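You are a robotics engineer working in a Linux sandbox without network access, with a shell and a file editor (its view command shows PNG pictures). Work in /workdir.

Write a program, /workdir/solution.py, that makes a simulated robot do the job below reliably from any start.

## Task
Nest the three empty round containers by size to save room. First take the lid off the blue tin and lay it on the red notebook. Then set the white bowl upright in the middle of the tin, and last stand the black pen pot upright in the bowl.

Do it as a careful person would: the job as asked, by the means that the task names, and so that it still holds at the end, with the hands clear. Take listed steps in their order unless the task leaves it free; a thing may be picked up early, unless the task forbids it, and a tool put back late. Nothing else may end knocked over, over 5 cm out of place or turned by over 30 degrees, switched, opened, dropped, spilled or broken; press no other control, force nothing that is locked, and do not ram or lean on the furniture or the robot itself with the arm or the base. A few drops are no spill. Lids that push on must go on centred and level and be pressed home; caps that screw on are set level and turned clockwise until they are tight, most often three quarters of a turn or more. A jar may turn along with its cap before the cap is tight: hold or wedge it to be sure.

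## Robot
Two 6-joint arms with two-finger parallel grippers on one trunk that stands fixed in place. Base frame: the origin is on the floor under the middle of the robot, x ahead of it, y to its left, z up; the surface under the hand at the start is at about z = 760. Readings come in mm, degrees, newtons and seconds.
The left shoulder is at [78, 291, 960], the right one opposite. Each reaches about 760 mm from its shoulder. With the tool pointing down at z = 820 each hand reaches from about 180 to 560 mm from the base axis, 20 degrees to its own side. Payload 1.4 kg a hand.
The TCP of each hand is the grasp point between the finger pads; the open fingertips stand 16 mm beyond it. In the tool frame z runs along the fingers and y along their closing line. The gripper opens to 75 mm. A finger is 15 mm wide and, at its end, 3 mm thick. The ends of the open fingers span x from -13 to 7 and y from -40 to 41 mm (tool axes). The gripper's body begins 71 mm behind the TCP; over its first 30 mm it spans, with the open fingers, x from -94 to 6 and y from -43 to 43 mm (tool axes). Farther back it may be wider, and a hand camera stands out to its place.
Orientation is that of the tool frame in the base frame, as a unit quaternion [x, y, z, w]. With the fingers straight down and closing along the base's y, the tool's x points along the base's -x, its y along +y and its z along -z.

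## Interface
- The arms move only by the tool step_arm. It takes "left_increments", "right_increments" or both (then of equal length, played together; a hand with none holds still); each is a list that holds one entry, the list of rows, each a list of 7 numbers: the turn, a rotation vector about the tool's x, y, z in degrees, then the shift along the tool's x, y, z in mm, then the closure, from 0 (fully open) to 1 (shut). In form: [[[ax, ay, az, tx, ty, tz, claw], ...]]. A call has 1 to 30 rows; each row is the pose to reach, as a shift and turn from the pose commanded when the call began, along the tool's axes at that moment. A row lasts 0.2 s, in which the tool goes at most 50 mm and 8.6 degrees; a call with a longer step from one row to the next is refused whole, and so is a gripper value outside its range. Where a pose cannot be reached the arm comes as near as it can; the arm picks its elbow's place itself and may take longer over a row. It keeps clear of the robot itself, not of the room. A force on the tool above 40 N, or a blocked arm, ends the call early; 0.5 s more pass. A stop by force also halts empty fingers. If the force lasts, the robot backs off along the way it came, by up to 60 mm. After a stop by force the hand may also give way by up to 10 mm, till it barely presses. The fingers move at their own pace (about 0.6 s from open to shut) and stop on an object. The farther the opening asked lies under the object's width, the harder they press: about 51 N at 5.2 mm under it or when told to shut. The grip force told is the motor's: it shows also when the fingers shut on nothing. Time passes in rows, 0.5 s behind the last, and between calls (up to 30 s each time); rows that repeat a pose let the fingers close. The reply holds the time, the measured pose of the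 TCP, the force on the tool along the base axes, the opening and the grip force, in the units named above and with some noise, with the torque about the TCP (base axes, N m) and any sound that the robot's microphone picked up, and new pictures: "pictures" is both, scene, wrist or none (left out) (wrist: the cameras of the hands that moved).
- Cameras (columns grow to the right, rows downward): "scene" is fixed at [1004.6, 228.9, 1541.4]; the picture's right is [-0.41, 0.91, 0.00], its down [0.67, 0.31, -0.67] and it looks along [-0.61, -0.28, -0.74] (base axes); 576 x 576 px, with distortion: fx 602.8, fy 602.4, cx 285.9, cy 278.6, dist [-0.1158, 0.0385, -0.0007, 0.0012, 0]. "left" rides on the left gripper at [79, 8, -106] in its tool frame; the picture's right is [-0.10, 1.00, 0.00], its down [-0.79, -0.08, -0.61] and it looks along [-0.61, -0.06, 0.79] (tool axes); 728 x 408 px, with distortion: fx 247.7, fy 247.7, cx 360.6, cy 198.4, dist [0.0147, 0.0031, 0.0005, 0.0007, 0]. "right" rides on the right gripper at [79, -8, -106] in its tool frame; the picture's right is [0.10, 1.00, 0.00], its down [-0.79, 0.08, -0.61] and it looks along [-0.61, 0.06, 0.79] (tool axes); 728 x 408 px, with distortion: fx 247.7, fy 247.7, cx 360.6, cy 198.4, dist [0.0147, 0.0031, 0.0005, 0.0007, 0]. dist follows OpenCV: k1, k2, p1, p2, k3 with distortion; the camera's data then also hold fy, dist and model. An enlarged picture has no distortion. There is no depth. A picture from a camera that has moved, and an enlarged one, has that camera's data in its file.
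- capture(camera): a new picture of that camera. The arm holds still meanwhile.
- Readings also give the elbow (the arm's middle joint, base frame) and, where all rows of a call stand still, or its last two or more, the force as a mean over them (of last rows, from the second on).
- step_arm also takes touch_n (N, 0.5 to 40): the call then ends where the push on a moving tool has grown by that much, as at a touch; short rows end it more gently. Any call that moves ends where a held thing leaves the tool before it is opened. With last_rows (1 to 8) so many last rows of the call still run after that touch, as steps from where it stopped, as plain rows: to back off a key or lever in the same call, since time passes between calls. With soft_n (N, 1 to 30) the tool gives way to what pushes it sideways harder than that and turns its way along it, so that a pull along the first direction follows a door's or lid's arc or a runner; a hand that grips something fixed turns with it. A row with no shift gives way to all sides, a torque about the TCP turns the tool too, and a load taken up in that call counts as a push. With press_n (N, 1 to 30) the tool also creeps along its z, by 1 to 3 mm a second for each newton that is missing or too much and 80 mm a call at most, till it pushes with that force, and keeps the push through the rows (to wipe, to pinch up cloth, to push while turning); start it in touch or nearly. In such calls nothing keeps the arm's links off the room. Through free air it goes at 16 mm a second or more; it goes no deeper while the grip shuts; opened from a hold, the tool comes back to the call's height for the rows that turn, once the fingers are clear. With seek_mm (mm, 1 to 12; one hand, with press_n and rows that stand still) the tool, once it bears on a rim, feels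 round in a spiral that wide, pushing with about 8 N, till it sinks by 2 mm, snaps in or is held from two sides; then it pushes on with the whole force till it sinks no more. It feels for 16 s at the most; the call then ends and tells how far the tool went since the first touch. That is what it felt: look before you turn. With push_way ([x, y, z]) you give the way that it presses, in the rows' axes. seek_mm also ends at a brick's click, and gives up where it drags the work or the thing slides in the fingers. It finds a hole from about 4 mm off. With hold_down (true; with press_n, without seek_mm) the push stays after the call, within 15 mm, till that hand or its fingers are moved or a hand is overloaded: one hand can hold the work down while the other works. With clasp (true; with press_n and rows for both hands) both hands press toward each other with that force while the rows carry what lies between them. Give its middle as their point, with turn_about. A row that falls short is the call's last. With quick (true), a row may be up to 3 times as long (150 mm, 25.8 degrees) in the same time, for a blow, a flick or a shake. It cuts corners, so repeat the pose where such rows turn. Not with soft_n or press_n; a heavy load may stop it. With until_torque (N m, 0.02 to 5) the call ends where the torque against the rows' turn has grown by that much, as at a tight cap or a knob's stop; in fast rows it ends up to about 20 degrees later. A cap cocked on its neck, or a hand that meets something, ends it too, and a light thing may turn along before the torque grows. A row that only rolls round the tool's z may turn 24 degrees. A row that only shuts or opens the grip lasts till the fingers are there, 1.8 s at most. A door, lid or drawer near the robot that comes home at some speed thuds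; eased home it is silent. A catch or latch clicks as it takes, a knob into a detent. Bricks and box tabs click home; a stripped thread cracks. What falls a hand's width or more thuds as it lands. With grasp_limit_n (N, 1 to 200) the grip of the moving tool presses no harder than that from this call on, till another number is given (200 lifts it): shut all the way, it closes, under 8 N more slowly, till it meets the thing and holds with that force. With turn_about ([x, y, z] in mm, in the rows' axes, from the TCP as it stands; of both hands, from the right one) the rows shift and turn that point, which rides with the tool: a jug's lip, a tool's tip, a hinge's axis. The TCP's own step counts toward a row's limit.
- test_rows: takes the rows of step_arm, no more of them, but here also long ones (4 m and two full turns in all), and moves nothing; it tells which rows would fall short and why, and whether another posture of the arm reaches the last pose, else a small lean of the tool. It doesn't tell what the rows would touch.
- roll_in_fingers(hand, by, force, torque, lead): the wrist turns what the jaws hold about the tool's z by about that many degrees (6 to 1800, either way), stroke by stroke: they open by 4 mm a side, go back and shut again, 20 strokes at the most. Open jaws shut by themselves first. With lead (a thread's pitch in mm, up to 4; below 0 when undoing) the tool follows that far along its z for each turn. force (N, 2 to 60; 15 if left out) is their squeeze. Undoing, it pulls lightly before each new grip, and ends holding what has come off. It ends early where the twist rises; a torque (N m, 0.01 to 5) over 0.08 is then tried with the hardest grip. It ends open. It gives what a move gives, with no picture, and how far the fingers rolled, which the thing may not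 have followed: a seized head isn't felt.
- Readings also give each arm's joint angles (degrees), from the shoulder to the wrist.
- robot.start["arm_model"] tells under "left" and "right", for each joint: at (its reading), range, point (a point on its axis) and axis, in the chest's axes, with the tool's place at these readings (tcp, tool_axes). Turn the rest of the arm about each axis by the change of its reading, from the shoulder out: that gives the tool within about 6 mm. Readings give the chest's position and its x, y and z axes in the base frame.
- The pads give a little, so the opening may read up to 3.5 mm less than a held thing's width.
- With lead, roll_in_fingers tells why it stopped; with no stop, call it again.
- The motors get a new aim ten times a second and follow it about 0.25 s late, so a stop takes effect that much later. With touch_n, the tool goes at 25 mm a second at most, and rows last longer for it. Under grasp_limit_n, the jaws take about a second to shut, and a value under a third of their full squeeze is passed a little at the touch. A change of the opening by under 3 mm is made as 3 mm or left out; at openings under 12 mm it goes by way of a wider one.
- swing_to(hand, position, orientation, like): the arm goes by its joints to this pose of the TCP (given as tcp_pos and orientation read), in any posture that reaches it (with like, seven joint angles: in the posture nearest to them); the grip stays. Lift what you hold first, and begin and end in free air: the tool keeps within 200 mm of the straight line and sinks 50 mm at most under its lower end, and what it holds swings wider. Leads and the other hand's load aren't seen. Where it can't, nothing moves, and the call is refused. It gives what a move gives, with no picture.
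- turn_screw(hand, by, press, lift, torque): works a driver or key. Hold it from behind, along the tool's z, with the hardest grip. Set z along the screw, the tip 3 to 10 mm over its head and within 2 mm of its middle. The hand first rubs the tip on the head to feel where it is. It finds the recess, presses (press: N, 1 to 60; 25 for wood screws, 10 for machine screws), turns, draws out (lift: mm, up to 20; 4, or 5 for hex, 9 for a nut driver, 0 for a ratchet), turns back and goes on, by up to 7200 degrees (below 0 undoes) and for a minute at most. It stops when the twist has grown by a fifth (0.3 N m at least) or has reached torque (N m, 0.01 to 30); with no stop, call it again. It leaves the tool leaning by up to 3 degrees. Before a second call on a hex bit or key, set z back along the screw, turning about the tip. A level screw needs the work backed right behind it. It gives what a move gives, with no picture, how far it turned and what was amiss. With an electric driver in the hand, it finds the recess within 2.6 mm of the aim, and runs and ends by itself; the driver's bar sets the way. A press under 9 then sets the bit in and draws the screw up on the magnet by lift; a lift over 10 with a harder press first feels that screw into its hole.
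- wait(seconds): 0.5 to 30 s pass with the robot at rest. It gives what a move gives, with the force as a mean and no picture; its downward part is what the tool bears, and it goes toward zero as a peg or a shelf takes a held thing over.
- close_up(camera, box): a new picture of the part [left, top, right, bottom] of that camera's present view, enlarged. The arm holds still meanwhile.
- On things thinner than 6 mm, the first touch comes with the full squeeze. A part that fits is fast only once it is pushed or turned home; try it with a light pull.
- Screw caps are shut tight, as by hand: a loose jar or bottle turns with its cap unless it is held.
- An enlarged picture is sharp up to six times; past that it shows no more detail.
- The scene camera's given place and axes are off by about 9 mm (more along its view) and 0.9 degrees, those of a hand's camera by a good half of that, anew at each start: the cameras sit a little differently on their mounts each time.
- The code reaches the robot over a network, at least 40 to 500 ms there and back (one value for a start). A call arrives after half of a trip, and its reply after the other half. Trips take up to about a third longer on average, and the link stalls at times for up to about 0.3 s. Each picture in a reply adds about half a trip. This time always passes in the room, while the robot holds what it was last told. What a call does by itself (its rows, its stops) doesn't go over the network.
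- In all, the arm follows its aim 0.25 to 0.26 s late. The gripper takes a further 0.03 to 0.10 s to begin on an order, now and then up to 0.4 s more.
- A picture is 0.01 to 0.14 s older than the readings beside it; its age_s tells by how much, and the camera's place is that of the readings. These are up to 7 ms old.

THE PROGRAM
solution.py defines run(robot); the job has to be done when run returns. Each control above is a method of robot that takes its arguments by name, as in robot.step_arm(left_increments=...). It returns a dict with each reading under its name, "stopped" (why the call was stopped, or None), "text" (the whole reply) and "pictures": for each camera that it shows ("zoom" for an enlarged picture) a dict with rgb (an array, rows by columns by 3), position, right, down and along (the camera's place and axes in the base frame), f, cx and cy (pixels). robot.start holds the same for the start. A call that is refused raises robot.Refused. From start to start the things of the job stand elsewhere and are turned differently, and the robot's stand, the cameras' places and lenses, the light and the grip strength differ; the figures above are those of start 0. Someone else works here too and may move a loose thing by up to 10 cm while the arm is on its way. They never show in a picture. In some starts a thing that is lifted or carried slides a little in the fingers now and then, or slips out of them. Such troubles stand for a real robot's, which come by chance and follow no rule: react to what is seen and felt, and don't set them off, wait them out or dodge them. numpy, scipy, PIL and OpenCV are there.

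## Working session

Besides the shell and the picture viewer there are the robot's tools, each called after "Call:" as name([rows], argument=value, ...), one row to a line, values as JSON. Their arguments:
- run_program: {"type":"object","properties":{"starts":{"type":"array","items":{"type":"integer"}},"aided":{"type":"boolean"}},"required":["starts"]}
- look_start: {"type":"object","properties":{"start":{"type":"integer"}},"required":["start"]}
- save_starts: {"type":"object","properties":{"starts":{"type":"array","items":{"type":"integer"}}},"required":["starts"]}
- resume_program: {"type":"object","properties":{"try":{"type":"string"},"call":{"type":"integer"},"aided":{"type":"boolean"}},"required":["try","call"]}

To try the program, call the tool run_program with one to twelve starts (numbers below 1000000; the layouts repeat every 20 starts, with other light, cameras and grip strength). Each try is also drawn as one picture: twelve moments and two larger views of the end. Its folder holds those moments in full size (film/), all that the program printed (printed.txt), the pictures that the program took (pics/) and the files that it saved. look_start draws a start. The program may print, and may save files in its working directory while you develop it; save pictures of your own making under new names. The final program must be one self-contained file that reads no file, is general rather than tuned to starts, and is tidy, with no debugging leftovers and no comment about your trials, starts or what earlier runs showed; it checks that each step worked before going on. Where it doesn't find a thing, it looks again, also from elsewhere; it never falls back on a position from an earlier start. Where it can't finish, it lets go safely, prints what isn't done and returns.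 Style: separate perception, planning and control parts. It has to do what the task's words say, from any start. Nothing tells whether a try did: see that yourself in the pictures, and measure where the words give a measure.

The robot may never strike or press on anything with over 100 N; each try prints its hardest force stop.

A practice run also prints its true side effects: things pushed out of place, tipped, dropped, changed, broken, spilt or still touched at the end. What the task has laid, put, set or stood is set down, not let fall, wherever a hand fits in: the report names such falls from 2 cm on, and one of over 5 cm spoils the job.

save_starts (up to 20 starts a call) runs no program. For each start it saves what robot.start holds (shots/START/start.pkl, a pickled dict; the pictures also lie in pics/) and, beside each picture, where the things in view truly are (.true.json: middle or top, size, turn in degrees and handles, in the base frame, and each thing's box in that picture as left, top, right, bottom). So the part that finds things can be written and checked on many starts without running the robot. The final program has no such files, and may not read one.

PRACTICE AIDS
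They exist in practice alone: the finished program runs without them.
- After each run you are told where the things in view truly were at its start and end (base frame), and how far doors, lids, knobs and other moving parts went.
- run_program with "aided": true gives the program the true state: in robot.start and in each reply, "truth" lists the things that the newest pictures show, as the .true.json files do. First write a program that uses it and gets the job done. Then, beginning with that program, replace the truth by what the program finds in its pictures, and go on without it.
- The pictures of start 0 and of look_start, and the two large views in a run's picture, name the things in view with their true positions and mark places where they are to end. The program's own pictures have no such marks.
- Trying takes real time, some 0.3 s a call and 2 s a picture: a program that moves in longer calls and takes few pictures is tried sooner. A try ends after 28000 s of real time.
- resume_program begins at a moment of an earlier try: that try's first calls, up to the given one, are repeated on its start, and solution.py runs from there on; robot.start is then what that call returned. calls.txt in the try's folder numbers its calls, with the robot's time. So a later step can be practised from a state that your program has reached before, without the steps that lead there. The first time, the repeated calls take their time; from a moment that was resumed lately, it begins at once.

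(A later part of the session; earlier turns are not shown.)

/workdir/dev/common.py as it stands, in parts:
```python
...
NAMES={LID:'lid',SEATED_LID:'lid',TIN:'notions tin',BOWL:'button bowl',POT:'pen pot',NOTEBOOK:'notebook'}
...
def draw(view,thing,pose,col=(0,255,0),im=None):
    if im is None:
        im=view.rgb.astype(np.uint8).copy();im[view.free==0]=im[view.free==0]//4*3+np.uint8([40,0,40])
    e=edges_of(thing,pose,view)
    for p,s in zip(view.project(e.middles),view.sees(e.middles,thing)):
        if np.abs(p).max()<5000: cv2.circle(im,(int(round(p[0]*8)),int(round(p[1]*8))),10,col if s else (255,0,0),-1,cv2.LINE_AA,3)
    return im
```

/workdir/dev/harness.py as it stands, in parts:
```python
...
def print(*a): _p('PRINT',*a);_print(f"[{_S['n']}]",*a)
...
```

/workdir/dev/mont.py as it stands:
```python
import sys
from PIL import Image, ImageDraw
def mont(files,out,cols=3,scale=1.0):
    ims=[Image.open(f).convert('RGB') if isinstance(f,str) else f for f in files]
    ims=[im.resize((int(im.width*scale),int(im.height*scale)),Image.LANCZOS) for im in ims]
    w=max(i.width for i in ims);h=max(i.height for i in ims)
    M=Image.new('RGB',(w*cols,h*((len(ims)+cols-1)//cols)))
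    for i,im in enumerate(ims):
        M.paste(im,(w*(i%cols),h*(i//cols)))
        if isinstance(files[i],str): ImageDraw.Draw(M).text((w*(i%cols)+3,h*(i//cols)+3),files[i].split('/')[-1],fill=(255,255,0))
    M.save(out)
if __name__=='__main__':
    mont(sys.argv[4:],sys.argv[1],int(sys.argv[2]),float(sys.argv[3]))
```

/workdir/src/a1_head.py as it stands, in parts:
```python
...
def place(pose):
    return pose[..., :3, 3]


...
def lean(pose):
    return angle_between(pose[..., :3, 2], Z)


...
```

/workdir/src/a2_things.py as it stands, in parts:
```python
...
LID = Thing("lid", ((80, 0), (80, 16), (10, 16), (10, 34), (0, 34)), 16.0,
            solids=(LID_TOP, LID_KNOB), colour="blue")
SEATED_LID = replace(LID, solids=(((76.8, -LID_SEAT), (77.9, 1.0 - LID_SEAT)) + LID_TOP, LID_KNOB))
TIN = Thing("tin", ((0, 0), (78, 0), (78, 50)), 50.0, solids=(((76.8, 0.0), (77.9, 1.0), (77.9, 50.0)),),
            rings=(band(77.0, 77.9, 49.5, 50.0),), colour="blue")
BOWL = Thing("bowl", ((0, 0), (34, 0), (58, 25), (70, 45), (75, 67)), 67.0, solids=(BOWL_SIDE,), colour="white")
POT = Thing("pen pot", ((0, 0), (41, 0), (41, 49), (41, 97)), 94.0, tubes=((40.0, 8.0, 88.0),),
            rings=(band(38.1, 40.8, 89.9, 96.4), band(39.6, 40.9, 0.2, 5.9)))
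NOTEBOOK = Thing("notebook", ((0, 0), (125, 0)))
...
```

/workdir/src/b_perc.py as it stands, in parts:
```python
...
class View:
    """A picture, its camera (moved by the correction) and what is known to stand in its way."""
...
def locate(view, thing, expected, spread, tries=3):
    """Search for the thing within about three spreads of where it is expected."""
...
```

```bash
cd /workdir && cat src/e_ctrl.py dev/harness.py dev/build.sh dev/common.py; ls runs
```

```text
# ======================================================================================
# Control
# ======================================================================================

class Arm:
    """Moves one arm along poses, making up for the sag and the friction of its soft joints."""

    FRICTION = 0.8 * np.array([0.2, 0.65, 0.55, 0.4, 0.42, 0.4])
    FULL_OPENING = 75.0
    ROWS = 28

    def __init__(self, robot, kinematics):
        self.robot, self.kinematics, self.hand = robot, kinematics, kinematics.hand
        self.nominal = Kinematics(self.hand, robot.start)
        self._read(robot.start)
        self.aim = self.reading
        self.opening = self.width
        self.way = np.zeros(6)
        self.sag = np.zeros(6)

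    @property
    def pose(self):
        """Where the tool truly is, as far as that is known."""
        return self.kinematics.pose(self.joints)

    def _read(self, reply):
        self.reply = reply
        self.reading = pose_of(reply[f"{self.hand}_tcp_pos"],
                               Rotation.from_quat(reply[f"{self.hand}_orientation"]).as_matrix())
        self.joints = self.nominal.joints(self.reading)
        self.width = float(reply[f"{self.hand}_gripper_width"])

    def _send(self, aims, **options):
        steps = inverse(self.aim) @ np.asarray(aims)
        closure = float(np.clip(1.0 - self.opening / self.FULL_OPENING, 0.0, 1.0))
        rows = np.c_[turn_vector(steps), place(steps), np.full(len(steps), closure)].tolist()
        try:
            self._read(self.robot.step_arm(**{f"{self.hand}_increments": [rows]}, **options))
        except self.robot.Refused as refusal:
            raise Setback(f"a move of the {self.hand} arm was refused: {refusal}") from refusal
        self.aim = aims[-1]
        astray = length(place(self.reading) - place(self.aim)) > 45.0
        if self.reply["stopped"] or astray:
            reason = self.reply["stopped"] or "it fell short"
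            self._take_up_again()
            raise Setback(f"the {self.hand} arm stopped: {reason}")

    def _take_up_again(self):
        """After a stop the commanded pose is unknown: command the pose that was read."""
        self.aim, self.way = self.nominal.pose(self.joints + self.sag), np.zeros(6)
        try:
            self._read(self.robot.swing_to(
                hand=self.hand, position=place(self.aim).tolist(),
                orientation=Rotation.from_matrix(self.aim[:3, :3]).as_quat().tolist(),
                like=list(self.reply[f"{self.hand}_joint angles"])))
        except self.robot.Refused:
            pass

    def _play(self, poses, learn):
        joints = np.vstack([self.joints, self.kinematics.joints(poses)])
        aims = []
        for before, after in zip(joints[:-1], joints[1:]):
            self.way = np.clip(self.way + (after - before) / 0.12, -1.0, 1.0)
            aims.append(self.nominal.pose(after + self.sag + self.way * self.FRICTION))
        self._send(self._paced(aims + aims[-1:]))
        if learn:
            self.sag = np.clip(self.sag + joints[-1] - self.joints, -4.0, 4.0)

    def _paced(self, aims):
        """The same aims, with more between them where a step would be too long for one row."""
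        paced, before = [], self.aim
        for aim in aims:
            step = inverse(before) @ aim
            count = int(max(length(place(step)) / 46.0, length(turn_vector(step)) / 8.0)) + 1
            paced += list(blend(before, aim, np.arange(1, count + 1) / count))
            before = aim
        return paced

    def follow(self, poses, speed=30.0, learn=True):
        """Go through the poses, easing in and out; speed is the longest step of a row."""
        poses = np.concatenate([self.pose[None], np.reshape(poses, (-1, 4, 4))])
        steps = inverse(poses[:-1]) @ poses[1:]
        effort = np.maximum(length(place(steps)), 5.5 * length(turn_vector(steps))) / speed
        run = np.r_[0.0, np.cumsum(effort + 1e-6)]
        calls = int(run[-1] * np.pi / 2 / (self.ROWS - 4)) + 1
        rows = int(run[-1] * np.pi / 2 / calls) + 2
        eased = (1 - np.cos(np.pi * np.arange(1, rows + 1) / rows)) / 2
        for call in range(calls):
            at = np.interp((call + eased) / calls * run[-1], run, np.arange(len(run)))
            index = np.minimum(at.astype(int), len(steps) - 1)
            self._play(np.array([blend(poses[i], poses[i + 1], share) for i, share in zip(index, at - index)]), learn)

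    def settle(self, pose, speed=10.0, within=1.0):
        """Go to the pose and correct what the readings say is still missing."""
        for _ in range(5):
            self.follow(pose, speed)
            miss = inverse(pose) @ self.pose
            if length(place(miss)) < within and length(turn_vector(miss)) < 0.6 * within:
                break

    def set_fingers(self, opening, **options):
        self.opening = opening
        self._send([self.aim] * 4, **options)


    def learn(self, thing, relative, known):
        """Take in that a thing, seen so relative to the tool, has the known pose."""
        self.kinematics.learn(self.joints, thing, relative, known)


# ---- development harness (not part of the final program) ----
import pickle, time, traceback, zlib
np.set_printoptions(precision=1, suppress=True, linewidth=200)
_LOG=[];_OUT=open('trace.txt','w');_S={'n':0,'truth':{},'t0':time.time(),'clock':0}
_NAMES={'lid':'lid','tin':'notions tin','bowl':'button bowl','pen pot':'pen pot','notebook':'notebook'}
def _p(*a): _OUT.write(f"[{_S['n']} {_S['clock']:.0f}s] "+' '.join(str(x) for x in a)+'\n');_OUT.flush()
_print=print
def print(*a): _p('PRINT',*a);_print(f"[{_S['n']}]",*a)
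def _tr(name):
    o=_S['truth'].get(_NAMES.get(name))
    if not o: return ''
    return f"T {np.array(o['centre'])} foot {o['foot_top_z'][0]} tilt {o.get('tilt')}"
class _Robot:
    def __init__(s,r): s.r=r;s.start=r.start;s.Refused=r.Refused;s._t(r.start)
    def _t(s,rep):
        for o in rep.get('truth') or []:
            if 'foot_top_z' in o: _S['truth'][o['name']]=o
        if 'clock' in rep: _S['clock']=rep['clock']
    def __getattr__(s,k):
        f=getattr(s.r,k)
        def g(**kw):
            _S['n']+=1
            try: rep=f(**kw)
            except s.r.Refused as e: _p('REFUSED',k,e);raise
            s._t(rep)
            if rep.get('stopped'): _p('STOPPED',k,rep['stopped'],'|',rep['text'][-300:].replace('\n',' '))
            if 'sound' in rep.get('text','').lower(): _p('SOUND',[l for l in rep['text'].split('\n') if 'sound' in l.lower()])
            if k in('capture','close_up'): _S['pic']=(_S['n'],kw['camera'],k)
            if k=='step_arm':
                h='left' if 'left_increments' in kw else 'right'
                _LOG.append(('step',_S['n'],kw,{a:b for a,b in rep.items() if a not in('pictures','text')}))
            return rep
        return g
_View=View.__init__
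def _vi(self,picture,correction=np.eye(4)):
    _View(self,picture,correction);self.tag=_S.get('pic');self.args=(picture,correction)
View.__init__=_vi
_locate=locate;_seen={}
def locate(view,thing,expected,spread,*a,**k):
    t=time.time();g=_locate(view,thing,expected,spread,*a,**k)
    if thing.name=='fingers':
        _p('  fingers',f'{g.support:.2f}',place(inverse(expected)@g.pose));return g
    if 1:
        pic={a:b for a,b in view.args[0].items() if a!='rgb'};key=id(view.args[0]['rgb']),view.tag
        if key not in _seen: _seen[key]=cv2.imencode('.png',np.ascontiguousarray(view.args[0]['rgb']))[1]
        _LOG.append(('locate',_S['n'],dict(png=_seen[key],pic=pic,corr=view.args[1],free=zlib.compress(view.free.tobytes()),things={t.name:p for t,p in view.things.items()},
            name='seated' if thing is SEATED_LID else thing.name,expected=expected,spread=spread,res=(g.pose,g.seen,g.support,g.score,bool(g)),truth=dict(_S['truth']),tag=view.tag)))
    _p('  locate',view.tag and view.tag[1],'seated' if thing is SEATED_LID else thing.name,'OK' if g else 'FAIL',place(g.pose),f'lean {lean(g.pose):.1f} d',thing.middle(g.pose)-thing.middle(expected),
       f'dt {angle_between(g.pose[:3,2],expected[:3,2]):.1f} seen {g.seen:.2f} sup {g.support:.2f} sc {g.score:.2f} {time.time()-t:.1f}s',_tr(thing.name))
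    return g
def _wrap(cls,name,after=None):
    f=getattr(cls,name)
    def g(self,*a,**k):
        if after is None: _p(name,*[x.name for x in a if isinstance(x,Thing)])
        r=f(self,*a,**k)
        if after: _p(' ',name,after(self,r,*a))
        return r
    setattr(cls,name,g)
for _n in ('pick_up','set_down','put_aside','look_around','give_up'): _wrap(Job,_n)
_wrap(Arm,'set_fingers',lambda s,r,*a:f'{a} width {s.width}')
_wrap(Arm,'learn',lambda s,r,*a:f'{s.hand} err {s.kinematics.error}')
_wrap(Arm,'settle',lambda s,r,*a:f'{place(s.pose)} miss {place(s.pose)-place(a[0])} {turn_vector(inverse(a[0])@s.pose)} slack {s.kinematics.slack(a[0]):.0f}')
_wrap(Planner,'grasps',lambda s,r,*a:[(g.hand,round(float(g.cost),1),round(float(180-lean(g.tool)))) for g in r[:3]])
_wrap(Eyes,'find_tumbled',lambda s,r,*a:f'{a[0].name} {r}')
_wrap(Eyes,'survey',lambda s,r,*a:str([t.name for t in r])+' '.join(f'{t.name} {place(p)} {lean(p):.1f};' for t,p in s.poses.items()))
_run=run
def run(robot):
    try: _run(_Robot(robot))
    except BaseException: _p(traceback.format_exc());_print(traceback.format_exc()[-600:])
    finally:
        pickle.dump(_LOG,open('log.pkl','wb'));_print('calls',_S['n'],'clock',_S['clock'],'real',int(time.time()-_S['t0']))
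#!/bin/bash
cd /workdir; cat src/[a-f]*.py > solution.py
if [ "$1" != final ]; then cat dev/harness.py >> solution.py; fi
python3 -m py_compile solution.py && wc -l solution.py; rm -rf __pycache__
import pickle,json,time,sys,glob
sys.path.insert(0,'/workdir/dev')
from mont import *
exec(''.join(open(f).read() for f in sorted(glob.glob('/workdir/src/[a-%s]*.py'%globals().get('UPTO','f')))))
np.set_printoptions(precision=1, suppress=True, linewidth=200)
NAMES={LID:'lid',SEATED_LID:'lid',TIN:'notions tin',BOWL:'button bowl',POT:'pen pot',NOTEBOOK:'notebook'}
def truth(r): return {o['name']:o for o in r['truth'] if 'foot_top_z' in o}
def tpose(r,k):
    o=truth(r)[NAMES[k]];return pose_of(o['centre'][:2]+[o['foot_top_z'][0]])
def start(s):
    st=pickle.load(open(f'/workdir/shots/{s}/start.pkl','rb'));st['truth']=json.load(open(f'/workdir/shots/{s}/pics/000_scene.true.json'))['things'];return st
def toolpose(r,hand): return pose_of(r[hand+'_tcp_pos'],Rotation.from_quat(r[hand+'_orientation']).as_matrix())
def draw(view,thing,pose,col=(0,255,0),im=None):
    if im is None:
        im=view.rgb.astype(np.uint8).copy();im[view.free==0]=im[view.free==0]//4*3+np.uint8([40,0,40])
    e=edges_of(thing,pose,view)
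    for p,s in zip(view.project(e.middles),view.sees(e.middles,thing)):
        if np.abs(p).max()<5000: cv2.circle(im,(int(round(p[0]*8)),int(round(p[1]*8))),10,col if s else (255,0,0),-1,cv2.LINE_AA,3)
    return im
002_start0
003_start0
004_start0
004_start1
004_start10
004_start11
004_start14
004_start18
004_start19
004_start2
004_start4
004_start5
004_start7
005_start0
005_start1
005_start11
005_start18
005_start19
005_start2
005_start5
005_start7
006_start1
```

Call:
run_program(starts=[1], aided=true)

```text
start 1: the program ran to its end; ended at 183 s after 129 calls; force stops 0; side effects: none; picture: runs/007_start1/film.png
truly, at the start (base frame, mm): notions tin middle [513.0, -90.0, 785.0], turned -90.0 degrees; notebook middle [364.0, -330.0, 766.0], turned -32.0 degrees; button bowl middle [423.0, 229.0, 794.0], turned 8.0 degrees; pen pot middle [700.0, 4.0, 809.0], turned -5.0 degrees; button bowl top [423.0, 229.0, 768.0], turned 8.0 degrees; lid middle [513.0, -90.0, 813.0], turned -90.0 degrees
truly, at the end (base frame, mm): notions tin middle [512.0, -89.0, 785.0], turned -90.0 degrees; notebook middle [364.0, -330.0, 766.0], turned -32.0 degrees; button bowl middle [517.0, -93.0, 801.0], turned -34.0 degrees; pen pot middle [517.0, -93.0, 830.0], turned -10.0 degrees; button bowl top [517.0, -93.0, 775.0], turned -34.0 degrees; lid middle [369.0, -332.0, 790.0], turned -120.0 degrees
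[129] Done: the lid lies on the notebook, the bowl stands in the tin and the pen pot in the bowl.
calls 129 clock 180.8 real 287
```

View /workdir/runs/007_start1/film.png

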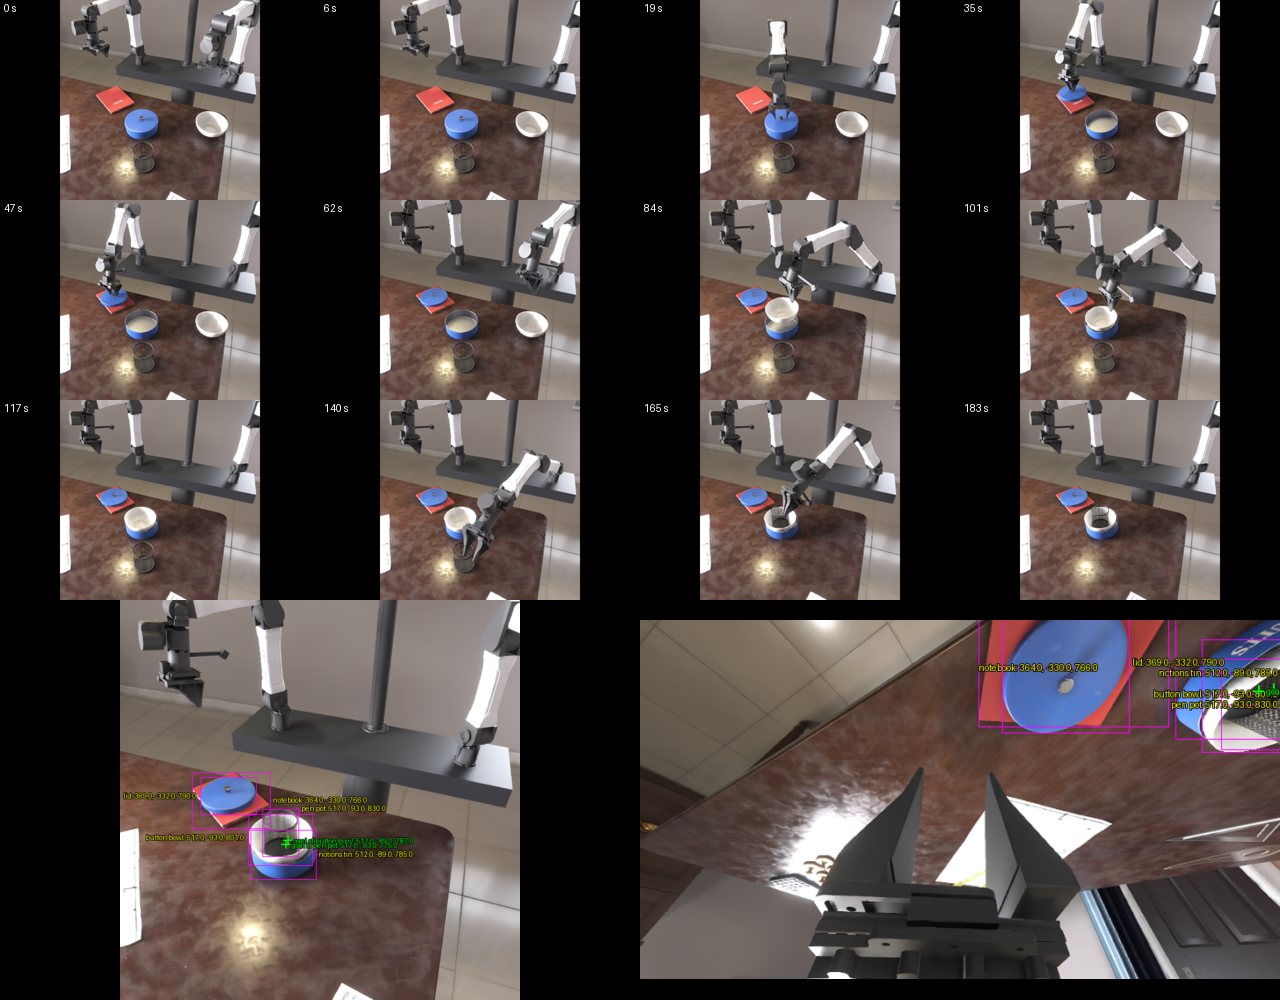

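```bash
cd /workdir && cut -c1-230 runs/007_start1/trace.txt
```

```text
[0 0s]   fingers 1.00 [-3.7  0.3  9.1]
[0 0s]   fingers 1.00 [ 1.  -1.2 -1.1]
[1 4s] look_around
[3 4s]   locate scene seated OK [542.7 -88.2 801.1] lean 1.2 d [6.4 3.9 5.1] dt 1.2 seen 1.00 sup 0.94 sc 2.03 0.2s T [513. -90. 813.] foot 796.0 tilt 0
[5 4s]   locate scene bowl OK [452.8 230.9 762.8] lean 1.2 d [ 3.3 -1.2  2.8] dt 1.2 seen 1.00 sup 0.99 sc 2.48 0.2s T [423. 229. 794.] foot 760.0 tilt 0
[7 4s]   locate scene pen pot OK [730.6   6.6 768.6] lean 1.3 d [4.5 2.9 8.6] dt 1.3 seen 1.00 sup 0.73 sc 0.76 0.4s T [700.   4. 809.] foot 760.0 tilt 0
[8 4s]   survey []tin [522.1 -90.2 760. ] 0.0; lid [522.1 -90.2 796. ] 0.0; bowl [431.2 228.6 760. ] 0.0; pen pot [708.2   4.3 760. ] 0.0; notebook [ 380. -332.  773.] 0.0;
[8 4s] pick_up lid
[8 4s]   grasps [('right', 1.0, 22), ('right', 1.4, 30), ('right', 1.9, 15)]
[10 13s]   locate right seated OK [511.7 -92.8 796.4] lean 1.3 d [-10.2  -2.3   0.4] dt 1.3 seen 0.62 sup 1.00 sc 1.96 0.2s T [513. -90. 813.] foot 796.0 tilt 0
[10 13s]   learn right err [-0.2  0.2 -0.  -1.3  0.6  0.3  3.2 -2.5 -0.6]
[11 16s]   settle [515.4 -93.2 874.3] miss [-1.3 -0.8  0.6] [-0.1 -0.   0.1] slack 40
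[12 16s]   locate right seated OK [521.4 -89.6 795.8] lean 0.2 d [-0.6  0.5 -0.2] dt 0.2 seen 0.54 sup 1.00 sc 1.95 0.1s T [513. -90. 813.] foot 796.0 tilt 0
[12 16s]   learn right err [-0.2  0.2 -0.1 -1.2  0.4  0.3  3.8 -2.3 -0.5]
[13 19s]   settle [517.9 -91.3 834.7] miss [-0.2  0.6  0.7] [0.1 0.  0.1] slack 48
[14 19s]   locate right seated OK [521.6 -89.5 796.1] lean 0.2 d [-0.4  0.7  0.1] dt 0.2 seen 0.48 sup 1.00 sc 1.90 0.2s T [513. -90. 813.] foot 796.0 tilt 0
[14 19s]   learn right err [-0.3  0.2 -0.  -1.4  0.3  0.2  3.4 -2.7 -0.6]
[17 24s]   settle [518.4 -91.6 833.5] miss [ 0.3  0.2 -0.5] [-0.3  0.1 -0.1] slack 47
[18 26s]   set_fingers (0.0,) width 19.7
[19 28s]   settle [517.5 -93.3 854.9] miss [-1.3 -0.8 -3.3] [0.1 0.7 0.1] slack 42
[20 28s]   locate right lid OK [520.9 -92.  818. ] lean 0.6 d [ 0.6 -0.9  0.3] dt 0.2 seen 0.60 sup 0.92 sc 1.91 0.2s T [510. -90. 834.] foot 816.0 tilt 1
[21 28s]   locate scene lid OK [520.5 -89.7 816.7] lean 3.7 d [ 0.3  2.7 -1.4] dt 3.1 seen 0.78 sup 0.80 sc 1.52 0.2s T [510. -90. 834.] foot 816.0 tilt 1
[21 28s]   learn right err [-0.1  0.4 -0.2  1.6  0.3  0.2 15.9  4.8  0.9]
[21 28s] set_down notebook
[23 34s]   locate right lid OK [ 379.2 -332.5  800.5] lean 0.4 d [-0.2  0.   0.2] dt 0.2 seen 0.60 sup 0.97 sc 1.82 0.2s T [ 370. -337.  820.] foot 796.0 tilt 4
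[24 34s]   locate scene lid OK [ 381.7 -337.6  803.3] lean 4.0 d [ 1.6 -5.1  2.8] dt 3.6 seen 0.74 sup 0.98 sc 2.29 0.2s T [ 370. -337.  820.] foot 796.0 tilt 4
[24 34s]   learn right err [-0.4 -0.1  0.1 -1.7  0.9  0.4  3.9  0.4 -0.7]
[26 37s]   settle [ 377.5 -331.3  839.5] miss [ 1.3  0.2 -0.5] [ 0.3 -0.2  0.3] slack 43
[27 38s]   settle [ 375.7 -331.   834.6] miss [-0.5  0.4 -0.1] [-0.1  0.  -0. ] slack 43
[28 38s]   locate right lid OK [ 379.5 -331.5  797.5] lean 0.2 d [ 0.  -0.  -0.5] dt 0.1 seen 0.60 sup 0.97 sc 1.81 0.2s T [ 369. -332.  815.] foot 798.0 tilt 0
[29 38s]   locate scene lid OK [ 379.6 -332.3  798. ] lean 0.1 d [ 0.1 -0.8  0.5] dt 0.1 seen 0.73 sup 0.98 sc 2.23 0.2s T [ 369. -332.  815.] foot 798.0 tilt 0
[29 38s]   learn right err [-0.4 -0.1  0.1 -1.7  0.8  0.4  3.7 -0.  -0.6]
[31 41s]   settle [ 375.3 -331.3  818.6] miss [-0.9  0.   0.5] [-0.1  0.1  0. ] slack 41
[32 41s]   locate right lid OK [ 379.1 -332.   781.9] lean 0.2 d [-0.  -0.1  0.4] dt 0.1 seen 0.60 sup 0.97 sc 1.73 0.1s T [ 368. -332.  799.] foot 781.0 tilt 0
[33 41s]   locate scene lid OK [ 379.  -332.3  781.6] lean 0.1 d [-0.  -0.3 -0.3] dt 0.1 seen 0.74 sup 0.97 sc 2.09 0.2s T [ 368. -332.  799.] foot 781.0 tilt 0
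[33 41s]   learn right err [-0.4 -0.1  0.1 -1.7  0.7  0.4  3.7 -0.1 -0.6]
[36 45s]   locate right lid OK [ 380.6 -332.6  772.5] lean 0.3 d [ 0.4 -0.  -0.2] dt 0.1 seen 0.60 sup 0.97 sc 1.65 0.2s T [ 369. -332.  790.] foot 773.0 tilt 0
[37 45s]   locate scene lid OK [ 380.5 -333.   772.7] lean 0.3 d [-0.1 -0.4  0.1] dt 0.1 seen 0.75 sup 0.97 sc 2.03 0.2s T [ 369. -332.  790.] foot 773.0 tilt 0
[37 45s]   learn right err [-0.4 -0.1  0.1 -1.7  0.8  0.4  3.4 -0.5 -0.6]
[38 48s]   set_fingers (42.0,) width 41.7
[40 53s] look_around
[41 53s]   locate scene lid OK [ 380.6 -333.   772.7] lean 0.3 d [ 0. -0. -0.] dt 0.0 seen 1.00 sup 0.96 sc 1.98 0.2s T [ 369. -332.  790.] foot 773.0 tilt 0
[42 53s]   locate scene tin OK [520.7 -90.3 757.8] lean 0.5 d [-1.2  0.3 -2.2] dt 0.5 seen 1.00 sup 0.81 sc 1.76 0.3s T [512. -89. 785.] foot 760.0 tilt 0
[43 53s]   locate scene bowl OK [431.5 229.  759.9] lean 0.5 d [-0.1  0.  -0.1] dt 0.5 seen 1.00 sup 1.00 sc 2.48 0.2s T [423. 229. 794.] foot 760.0 tilt 0
[44 53s]   locate scene pen pot OK [709.4   4.5 760.7] lean 0.4 d [0.5 0.2 0.7] dt 0.4 seen 1.00 sup 0.73 sc 0.77 0.4s T [700.   4. 809.] foot 760.0 tilt 0
[45 53s]   survey []tin [522.8 -88.9 760. ] 0.0; lid [ 380.6 -333.   772.7] 0.3; bowl [431.2 228.7 760. ] 0.0; pen pot [708.3   4.3 760. ] 0.0; notebook [ 380. -332.  773.] 0.0;
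[45 53s] pick_up bowl
[45 53s]   grasps [('left', 0.7, 19), ('left', 0.7, 16), ('left', 0.7, 19)]
[47 62s]   locate left bowl OK [418.2 234.6 755.4] lean 1.7 d [-11.1   5.5  -4.6] dt 1.7 seen 0.81 sup 1.00 sc 2.43 0.1s T [423. 229. 794.] foot 760.0 tilt 0
[47 62s]   learn left err [-0.1 -0.1 -0.2 -1.4  0.3  0.3  1.2 -1.9 -0.3]
[48 64s]   settle [359.4 205.3 864.1] miss [-1.3 -0.6 -1.7] [0.4 0.  0.1] slack 46
[49 64s]   locate left bowl OK [432.1 228.6 759.6] lean 0.3 d [ 1.2 -0.4 -0.4] dt 0.3 seen 0.90 sup 1.00 sc 2.31 0.2s T [423. 229. 794.] foot 760.0 tilt 0
[49 64s]   learn left err [-0.1 -0.1 -0.1 -1.6  0.3  0.1 -0.5 -1.2 -0.4]
[51 69s]   settle [362.7 205.2 825.8] miss [ 0.7 -0.4 -0.2] [ 0.  -0.  -0.1] slack 42
[52 69s]   locate left bowl OK [431.3 226.5 759.8] lean 0.1 d [ 0.1 -2.3 -0.2] dt 0.1 seen 0.89 sup 0.98 sc 2.15 0.1s T [423. 229. 794.] foot 760.0 tilt 0
[52 69s]   learn left err [ 0.  -0.2 -0.1 -1.6  0.2 -0.1 -0.6  0.6 -0.3]
[54 72s]   settle [362.3 205.6 826.6] miss [ 0.3 -0.1  0.6] [-0.   0.1  0.3] slack 42
[55 74s]   set_fingers (0.0,) width 3.9
[57 78s]   settle [361.5 204.7 851.2] miss [-2.4 -1.2 -0.8] [ 0.6 -0.5 -0.5] slack 45
[58 78s]   locate left bowl OK [427.8 228.7 783.1] lean 1.2 d [-0.3  2.3 -0.4] dt 0.4 seen 0.83 sup 0.95 sc 2.11 0.1s T [419. 228. 816.] foot 780.0 tilt 1
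[59 78s]   locate scene bowl OK [426.8 227.7 782.1] lean 1.0 d [-1.1 -1.2 -1. ] dt 0.2 seen 0.92 sup 1.00 sc 2.36 0.2s T [419. 228. 816.] foot 780.0 tilt 1
[59 78s]   learn left err [-0.  -0.1 -0.  -1.8  0.4 -0.  -1.6 -0.7 -0.7]
[59 78s] set_down tin
[61 84s]   locate left bowl OK [521.  -82.1 831.8] lean 1.5 d [-0.4 -0.   0.4] dt 0.3 seen 0.83 sup 0.79 sc 1.39 0.1s T [515. -80. 863.] foot 825.0 tilt 2
[62 84s]   locate scene bowl OK [525.8 -79.  830.6] lean 1.7 d [ 4.   2.8 -1.2] dt 0.8 seen 0.88 sup 0.92 sc 2.11 0.2s T [515. -80. 863.] foot 825.0 tilt 2
[62 84s]   learn left err [ 0.1  0.1  0.1 -2.4  1.1  0.  -1.2  0.6 -1.2]
[62 84s]   locate scene tin OK [520.9 -89.9 759.7] lean 1.1 d [-1.1 -0.4 -0.3] dt 1.1 seen 0.64 sup 0.83 sc 1.80 0.2s T [512. -89. 785.] foot 760.0 tilt 0
[64 88s]   settle [455.8 -60.7 896.2] miss [-1.   0.  -0.7] [ 0.2  0.2 -0.3] slack 28
[66 91s]   settle [457.3 -60.5 859.1] miss [ 0.7  0.5 -0.1] [-0.2  0.1 -0.1] slack 35
[67 91s]   locate left bowl OK [522.9 -88.4 792.9] lean 0.1 d [-0.   0.1 -0.2] dt 0.1 seen 0.83 sup 0.79 sc 1.47 0.2s T [511. -90. 825.] foot 790.0 tilt 1
[68 91s]   locate scene bowl OK [522.  -89.6 793.2] lean 0.2 d [-0.9 -1.4  0.4] dt 0.2 seen 0.88 sup 1.00 sc 2.34 0.2s T [511. -90. 825.] foot 790.0 tilt 1
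[68 91s]   learn left err [-0.   0.1  0.  -2.2  1.2  0.1 -1.5 -0.4 -1.1]
[68 91s]   locate scene tin OK [521.7 -89.6 760.8] lean 0.7 d [ 0.2 -0.   0.8] dt 0.7 seen 0.60 sup 0.86 sc 1.88 0.2s T [512. -89. 785.] foot 760.0 tilt 0
[72 98s]   settle [456.1 -61.  842.4] miss [-0.   0.5 -0. ] [ 0.3  0.1 -0. ] slack 39
[73 98s]   locate left bowl OK [521.2 -89.1 775.5] lean 0.2 d [-0.1 -0.1 -0.2] dt 0.1 seen 0.83 sup 0.77 sc 1.42 0.2s T [510. -90. 807.] foot 771.0 tilt 1
[74 98s]   locate scene bowl OK [520.6 -89.6 775. ] lean 0.3 d [-0.5 -0.5 -0.5] dt 0.1 seen 0.87 sup 1.00 sc 2.26 0.2s T [510. -90. 807.] foot 772.0 tilt 1
[74 98s]   learn left err [-0.   0.1  0.1 -2.2  1.1  0.2 -1.6 -0.8 -1.1]
[74 98s]   locate scene tin OK [521.9 -89.6 761. ] lean 0.7 d [0.9 0.5 1. ] dt 0.7 seen 0.58 sup 0.94 sc 1.94 0.2s T [512. -89. 785.] foot 760.0 tilt 0
[76 101s]   locate left bowl OK [521.7 -90.9 769.6] lean 0.4 d [-0.   0.1  0.2] dt 0.1 seen 0.83 sup 0.77 sc 1.35 0.2s T [511. -91. 802.] foot 767.0 tilt 0
[77 101s]   locate scene bowl OK [522.2 -90.6 769.7] lean 0.4 d [0.5 0.3 0.2] dt 0.1 seen 0.88 sup 1.00 sc 2.14 0.2s T [511. -91. 802.] foot 767.0 tilt 0
[77 101s]   learn left err [-0.   0.1  0.  -2.2  1.1  0.1 -1.3 -0.5 -1.1]
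[78 104s]   set_fingers (22.0,) width 22.0
[81 115s] look_around
[82 115s]   locate scene lid OK [ 380.6 -332.9  772.7] lean 0.3 d [0. 0. 0.] dt 0.0 seen 1.00 sup 0.96 sc 1.98 0.2s T [ 369. -332.  790.] foot 773.0 tilt 0
[83 115s]   locate scene tin OK [522.9 -89.1 762.9] lean 1.0 d [2.2 1.1 2.9] dt 1.0 seen 0.56 sup 0.85 sc 1.75 0.2s T [512. -89. 785.] foot 760.0 tilt 0
[84 115s]   locate scene bowl OK [528.7 -92.5 768.4] lean 0.7 d [ 6.1 -1.9 -1.3] dt 0.4 seen 0.78 sup 1.00 sc 2.35 0.2s T [517. -93. 801.] foot 767.0 tilt 0
[85 115s]   locate scene pen pot OK [709.4   4.5 760.8] lean 0.4 d [0.5 0.3 0.8] dt 0.4 seen 1.00 sup 0.73 sc 0.77 0.3s T [700.   4. 809.] foot 760.0 tilt 0
[86 115s]   survey []tin [521.  -89.9 760. ] 0.0; lid [ 380.6 -332.9  772.7] 0.3; bowl [528.7 -92.5 768.4] 0.7; pen pot [708.3   4.3 760. ] 0.0; notebook [ 380. -332.  773.] 0.0;
[86 115s] pick_up pen pot
[86 115s]   grasps [('left', 5.4, 64), ('left', 5.5, 64), ('left', 6.1, 68)]
[89 125s]   locate left pen pot OK [713.9   5.5 755.9] lean 0.9 d [ 4.9  0.  -4.1] dt 0.9 seen 0.36 sup 0.89 sc 0.79 0.2s T [700.   4. 809.] foot 760.0 tilt 0
[89 125s]   learn left err [ 0.  -0.4 -0.  -1.4  0.6 -0.6 -3.6  1.4 -0.3]
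[90 128s]   settle [714.6  42.3 891.2] miss [-1.5 -0.7 -1.3] [ 0.2  0.2 -0.2] slack 21
[91 128s]   locate left pen pot OK [709.    6.7 762.6] lean 0.1 d [0.6 2.4 2.6] dt 0.1 seen 0.36 sup 0.91 sc 0.99 0.2s T [700.   4. 809.] foot 760.0 tilt 0
[91 128s]   learn left err [-0.  -0.2  0.  -1.6  0.5 -0.6 -3.5  0.3 -0.6]
[94 134s]   settle [719.5  42.2 853.3] miss [-0.   0.  -1.5] [-0.1  0.2 -0.1] slack 23
[95 134s]   locate left pen pot OK [708.7   2.4 761.8] lean 0.1 d [ 0.6 -1.7  1.8] dt 0.1 seen 0.66 sup 0.71 sc 0.78 0.2s T [700.   4. 809.] foot 760.0 tilt 0
[95 134s]   learn left err [-0.  -0.   0.1 -1.9  0.6 -0.5 -4.5  1.2 -0.8]
[100 141s]   settle [719.7  43.  854.3] miss [ 0.1  0.9 -0.5] [-0.2  0.2  0. ] slack 21
[101 143s]   set_fingers (0.0,) width 5.1
[103 147s]   settle [720.   41.9 876.6] miss [-0.4 -0.8 -4. ] [-0.2  0.4  0.2] slack 19
[104 147s]   locate left pen pot OK [715.2   3.1 781. ] lean 1.3 d [5.9 1.4 0.2] dt 1.8 seen 0.68 sup 0.73 sc 0.84 0.2s T [707.   6. 829.] foot 779.0 tilt 1
[105 147s]   locate scene pen pot OK [717.2   5.4 781.4] lean 1.6 d [1.6 2.5 0.3] dt 0.2 seen 0.82 sup 0.71 sc 0.71 0.4s T [707.   6. 829.] foot 779.0 tilt 1
[105 147s]   learn left err [ 0.1  0.   0.1 -2.1  0.8 -0.6 -4.3  2.3 -1. ]
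[105 147s] set_down bowl
[107 153s]   locate left pen pot OK [529.8 -92.5 865.4] lean 0.6 d [ 2.2 -1.   0.5] dt 0.3 seen 0.66 sup 0.66 sc 0.72 0.3s T [519. -92. 913.] foot 864.0 tilt 0
[108 153s]   locate scene pen pot OK [527.2 -92.8 864.5] lean 0.3 d [-2.1 -0.6 -1. ] dt 0.3 seen 0.82 sup 0.73 sc 0.88 0.3s T [519. -92. 913.] foot 864.0 tilt 0
[108 153s]   learn left err [ 0.  -0.   0.1 -1.8  0.6 -0.6 -5.1  1.9 -0.9]
[108 153s]   locate scene bowl OK [528.7 -92.4 768.5] lean 0.7 d [0.1 0.1 0.1] dt 0.0 seen 0.56 sup 1.00 sc 2.17 0.2s T [517. -93. 801.] foot 767.0 tilt 0
[111 160s]   settle [537.6 -55.9 897.4] miss [-0.1 -0.3 -0.8] [0.1 0.2 0. ] slack 69
[112 160s]   locate left pen pot OK [526.2 -92.3 801.3] lean 0.6 d [-2.1  1.3 -0.4] dt 0.6 seen 0.63 sup 0.83 sc 0.78 0.3s T [519. -93. 851.] foot 802.0 tilt 0
[113 160s]   locate scene pen pot OK [526.6 -94.3 800.6] lean 0.1 d [ 0.3 -3.  -0.6] dt 0.6 seen 0.84 sup 0.63 sc 0.62 0.4s T [519. -93. 851.] foot 802.0 tilt 0
[113 160s]   learn left err [-0.1  0.   0.  -1.6  0.8  0.  -4.1 -1.  -0.7]
[113 160s]   locate scene bowl OK [528.7 -92.4 768.5] lean 0.7 d [-0.  0. -0.] dt 0.0 seen 0.49 sup 1.00 sc 2.09 0.2s T [517. -93. 801.] foot 767.0 tilt 0
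[114 163s]   settle [540.4 -57.7 883.1] miss [ 0.4 -0.7  1.1] [-0.2 -0.1 -0.1] slack 70
[115 163s]   locate left pen pot OK [529.1 -93.2 786.3] lean 0.2 d [ 0.1 -0.2 -0.3] dt 0.3 seen 0.38 sup 0.87 sc 0.97 0.3s T [521. -93. 837.] foot 788.0 tilt 0
[116 163s]   locate scene pen pot OK [526.3 -95.3 784.1] lean 0.2 d [-3.1 -1.7 -2.2] dt 0.3 seen 0.69 sup 0.67 sc 0.63 0.3s T [521. -93. 837.] foot 788.0 tilt 0
[116 163s]   learn left err [-0.2  0.3  0.2 -2.3  0.6 -0.  -6.6 -0.8 -1.5]
[116 163s]   locate scene bowl OK [528.7 -92.5 768.5] lean 0.7 d [-0. -0. -0.] dt 0.0 seen 0.49 sup 1.00 sc 2.07 0.2s T [517. -93. 801.] foot 767.0 tilt 0
[117 165s]   settle [539.7 -56.2 879.7] miss [-0.2  0.5 -1.1] [-0.  0. -0.] slack 69
[119 167s]   locate left pen pot OK [528.7 -94.8 782.1] lean 0.7 d [0.3 0.1 0.2] dt 0.4 seen 0.35 sup 0.92 sc 0.96 0.3s T [524. -92. 835.] foot 786.0 tilt 1
[120 167s]   locate scene pen pot OK [530.2 -93.9 783.7] lean 0.5 d [1.2 0.3 1.6] dt 0.3 seen 0.66 sup 0.70 sc 0.62 0.4s T [524. -92. 835.] foot 786.0 tilt 1
[120 167s]   learn left err [-0.2  0.1  0.1 -2.1  0.8  0.2 -6.  -1.2 -1.1]
[121 171s]   set_fingers (26.0,) width 26.0
[124 181s] look_around
[125 181s]   locate scene lid OK [ 380.6 -332.9  772.7] lean 0.3 d [-0. -0.  0.] dt 0.0 seen 1.00 sup 0.96 sc 1.98 0.2s T [ 369. -332.  790.] foot 773.0 tilt 0
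[126 181s]   locate scene tin OK [523.  -89.1 762.9] lean 1.0 d [2.7 1.4 2.9] dt 1.0 seen 0.53 sup 0.88 sc 1.81 0.3s T [512. -89. 785.] foot 760.0 tilt 0
[127 181s]   locate scene bowl OK [528.7 -92.4 768.5] lean 0.7 d [ 0.  0. -0.] dt 0.0 seen 0.56 sup 1.00 sc 2.18 0.2s T [517. -93. 801.] foot 767.0 tilt 0
[128 181s]   locate scene pen pot OK [526.2 -95.7 777.1] lean 4.8 d [-11.5  -1.8  -7. ] dt 4.5 seen 0.82 sup 0.79 sc 0.81 0.4s T [517. -93. 830.] foot 777.0 tilt 5
[129 181s]   survey []tin [521.  -89.9 760. ] 0.0; lid [ 380.6 -332.9  772.7] 0.3; bowl [528.7 -92.4 768.5] 0.7; pen pot [526.2 -95.7 777.1] 4.8; notebook [ 380. -332.  773.] 0.0;
[129 181s] PRINT Done: the lid lies on the notebook, the bowl stands in the tin and the pen pot in the bowl.
```

```bash
cd /workdir && cat > dev/replay.py <<'EOF'
from common import *
import zlib
THINGS={'lid':LID,'seated':SEATED_LID,'tin':TIN,'bowl':BOWL,'pen pot':POT,'notebook':NOTEBOOK}
def load(run): return pickle.load(open(glob.glob(f'/workdir/runs/{run}/log.pkl')[0],'rb'))
def view_of(d):
    pic=dict(d['pic']);pic['rgb']=cv2.imdecode(d['png'],1)
    v=View(pic,d['corr']);v.free=np.frombuffer(zlib.decompress(d['free']),np.uint8).reshape(v.free.shape).copy()
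    v.things={THINGS[k]:p for k,p in d['things'].items()};return v
def locates(log): return [(e[1],e[2]) for e in log if e[0]=='locate']
def steps(log): return [e[1:] for e in log if e[0]=='step']
EOF
cat > dev/t10.py <<'EOF'
from replay import *
log=load('007_start1')
for n,kw,rep in steps(log):
    if 74<=n<=80 or 114<=n<=123:
        print(n,np.array(rep['left_tcp_pos']),np.array(rep['left_force']),rep['left_gripper_width'],len(kw['left_increments'][0]))
ims=[]
for n,d in locates(log):
    if d['tag'][1]=='left' and n in(61,73,107,112,115,119):
        v=view_of(d);th=THINGS[d['name']];im=draw(v,th,d['res'][0])
        seat={BOWL:TIN,POT:BOWL}[th]
        v.things[th]=d['res'][0]
        g=locate(v,seat,v.things[seat],(4,4,1.5))
        print(n,seat.name,bool(g),place(g.pose),place(g.pose)-place(v.things[seat]),lean(g.pose),g.seen,g.support,g.score,'rel',place(d['res'][0])-place(g.pose),'true',np.array(d['truth'][NAMES[th]]['centre'])-d['truth'][NAMES[seat]]['centre'])
        ims.append(draw(v,seat,g.pose,(255,255,0),im))
cv2.imwrite('/tmp/a.png',np.vstack([np.hstack(ims[i:i+2]) for i in(0,2,4)])[...,::-1])
EOF
cd dev && python3 t10.py
```

```text
75 [449.8 -57.7 834.9] [-0.2  1.  -2.7] 3.9 7
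78 [455.7 -61.5 837.1] [-0.8  0.3 -1.6] 22.0 4
79 [468.1 -70.7 895.2] [-0.8  1.7 -1.5] 21.9 9
80 [473.6 284.  970.2] [ 4.7 -0.4  1.5] 21.9 18
114 [540.8 -55.2 878.9] [-0.3  0.5  1.4] 5.0 5
117 [543.  -52.  877.9] [-1.8  1.3 -0.5] 5.0 3
118 [543.2 -54.  876.6] [-2.   1.1  3. ] 5.0 6
121 [542.7 -54.9 876.4] [0.4 0.2 0.9] 26.0 4
122 [546.3 -57.4 921. ] [-0.4  0.1 -2.9] 26.0 9
123 [533.9 271.3 951.9] [ 2.3 -0.7 -0.5] 26.0 16
61 tin True [518.4 -91.  764.8] [-4.5 -2.1  4.8] 1.3122138796175424 0.352112676056338 1.0 1.6528392745684632 rel [ 2.6  8.9 67. ] true [ 3.  9. 78.]
73 tin True [523.8 -88.6 760.7] [2.4 1.  0.7] 0.29685971277728407 0.26136363636363635 1.0 1.6242746557159118 rel [-2.6 -0.5 14.8] true [-2. -1. 22.]
107 bowl False [539.9 -91.1 768.4] [11.2  1.4 -0. ] 0.6894133886136934 0.0 0.0 0.0 rel [-10.1  -1.4  97. ] true [  2.   1. 112.]
112 bowl False [524.5 -90.7 765. ] [-4.3  1.8 -3.5] 0.6400290972362106 0.2857142857142857 0.4444444444444444 0.8822605917973152 rel [ 1.7 -1.6 36.2] true [ 2.  0. 50.]
115 bowl False [524.2 -91.5 764.6] [-4.5  1.  -3.9] 0.3931592294365046 0.36666666666666664 0.5 0.9642740858143776 rel [ 4.9 -1.7 21.7] true [ 4.  0. 36.]
119 bowl False [518.5 -94.  764.7] [-10.2  -1.6  -3.8] 1.5827319661009898 0.3870967741935484 0.5 0.8571436357656411 rel [10.1 -0.7 17.4] true [ 7.  1. 34.]
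```

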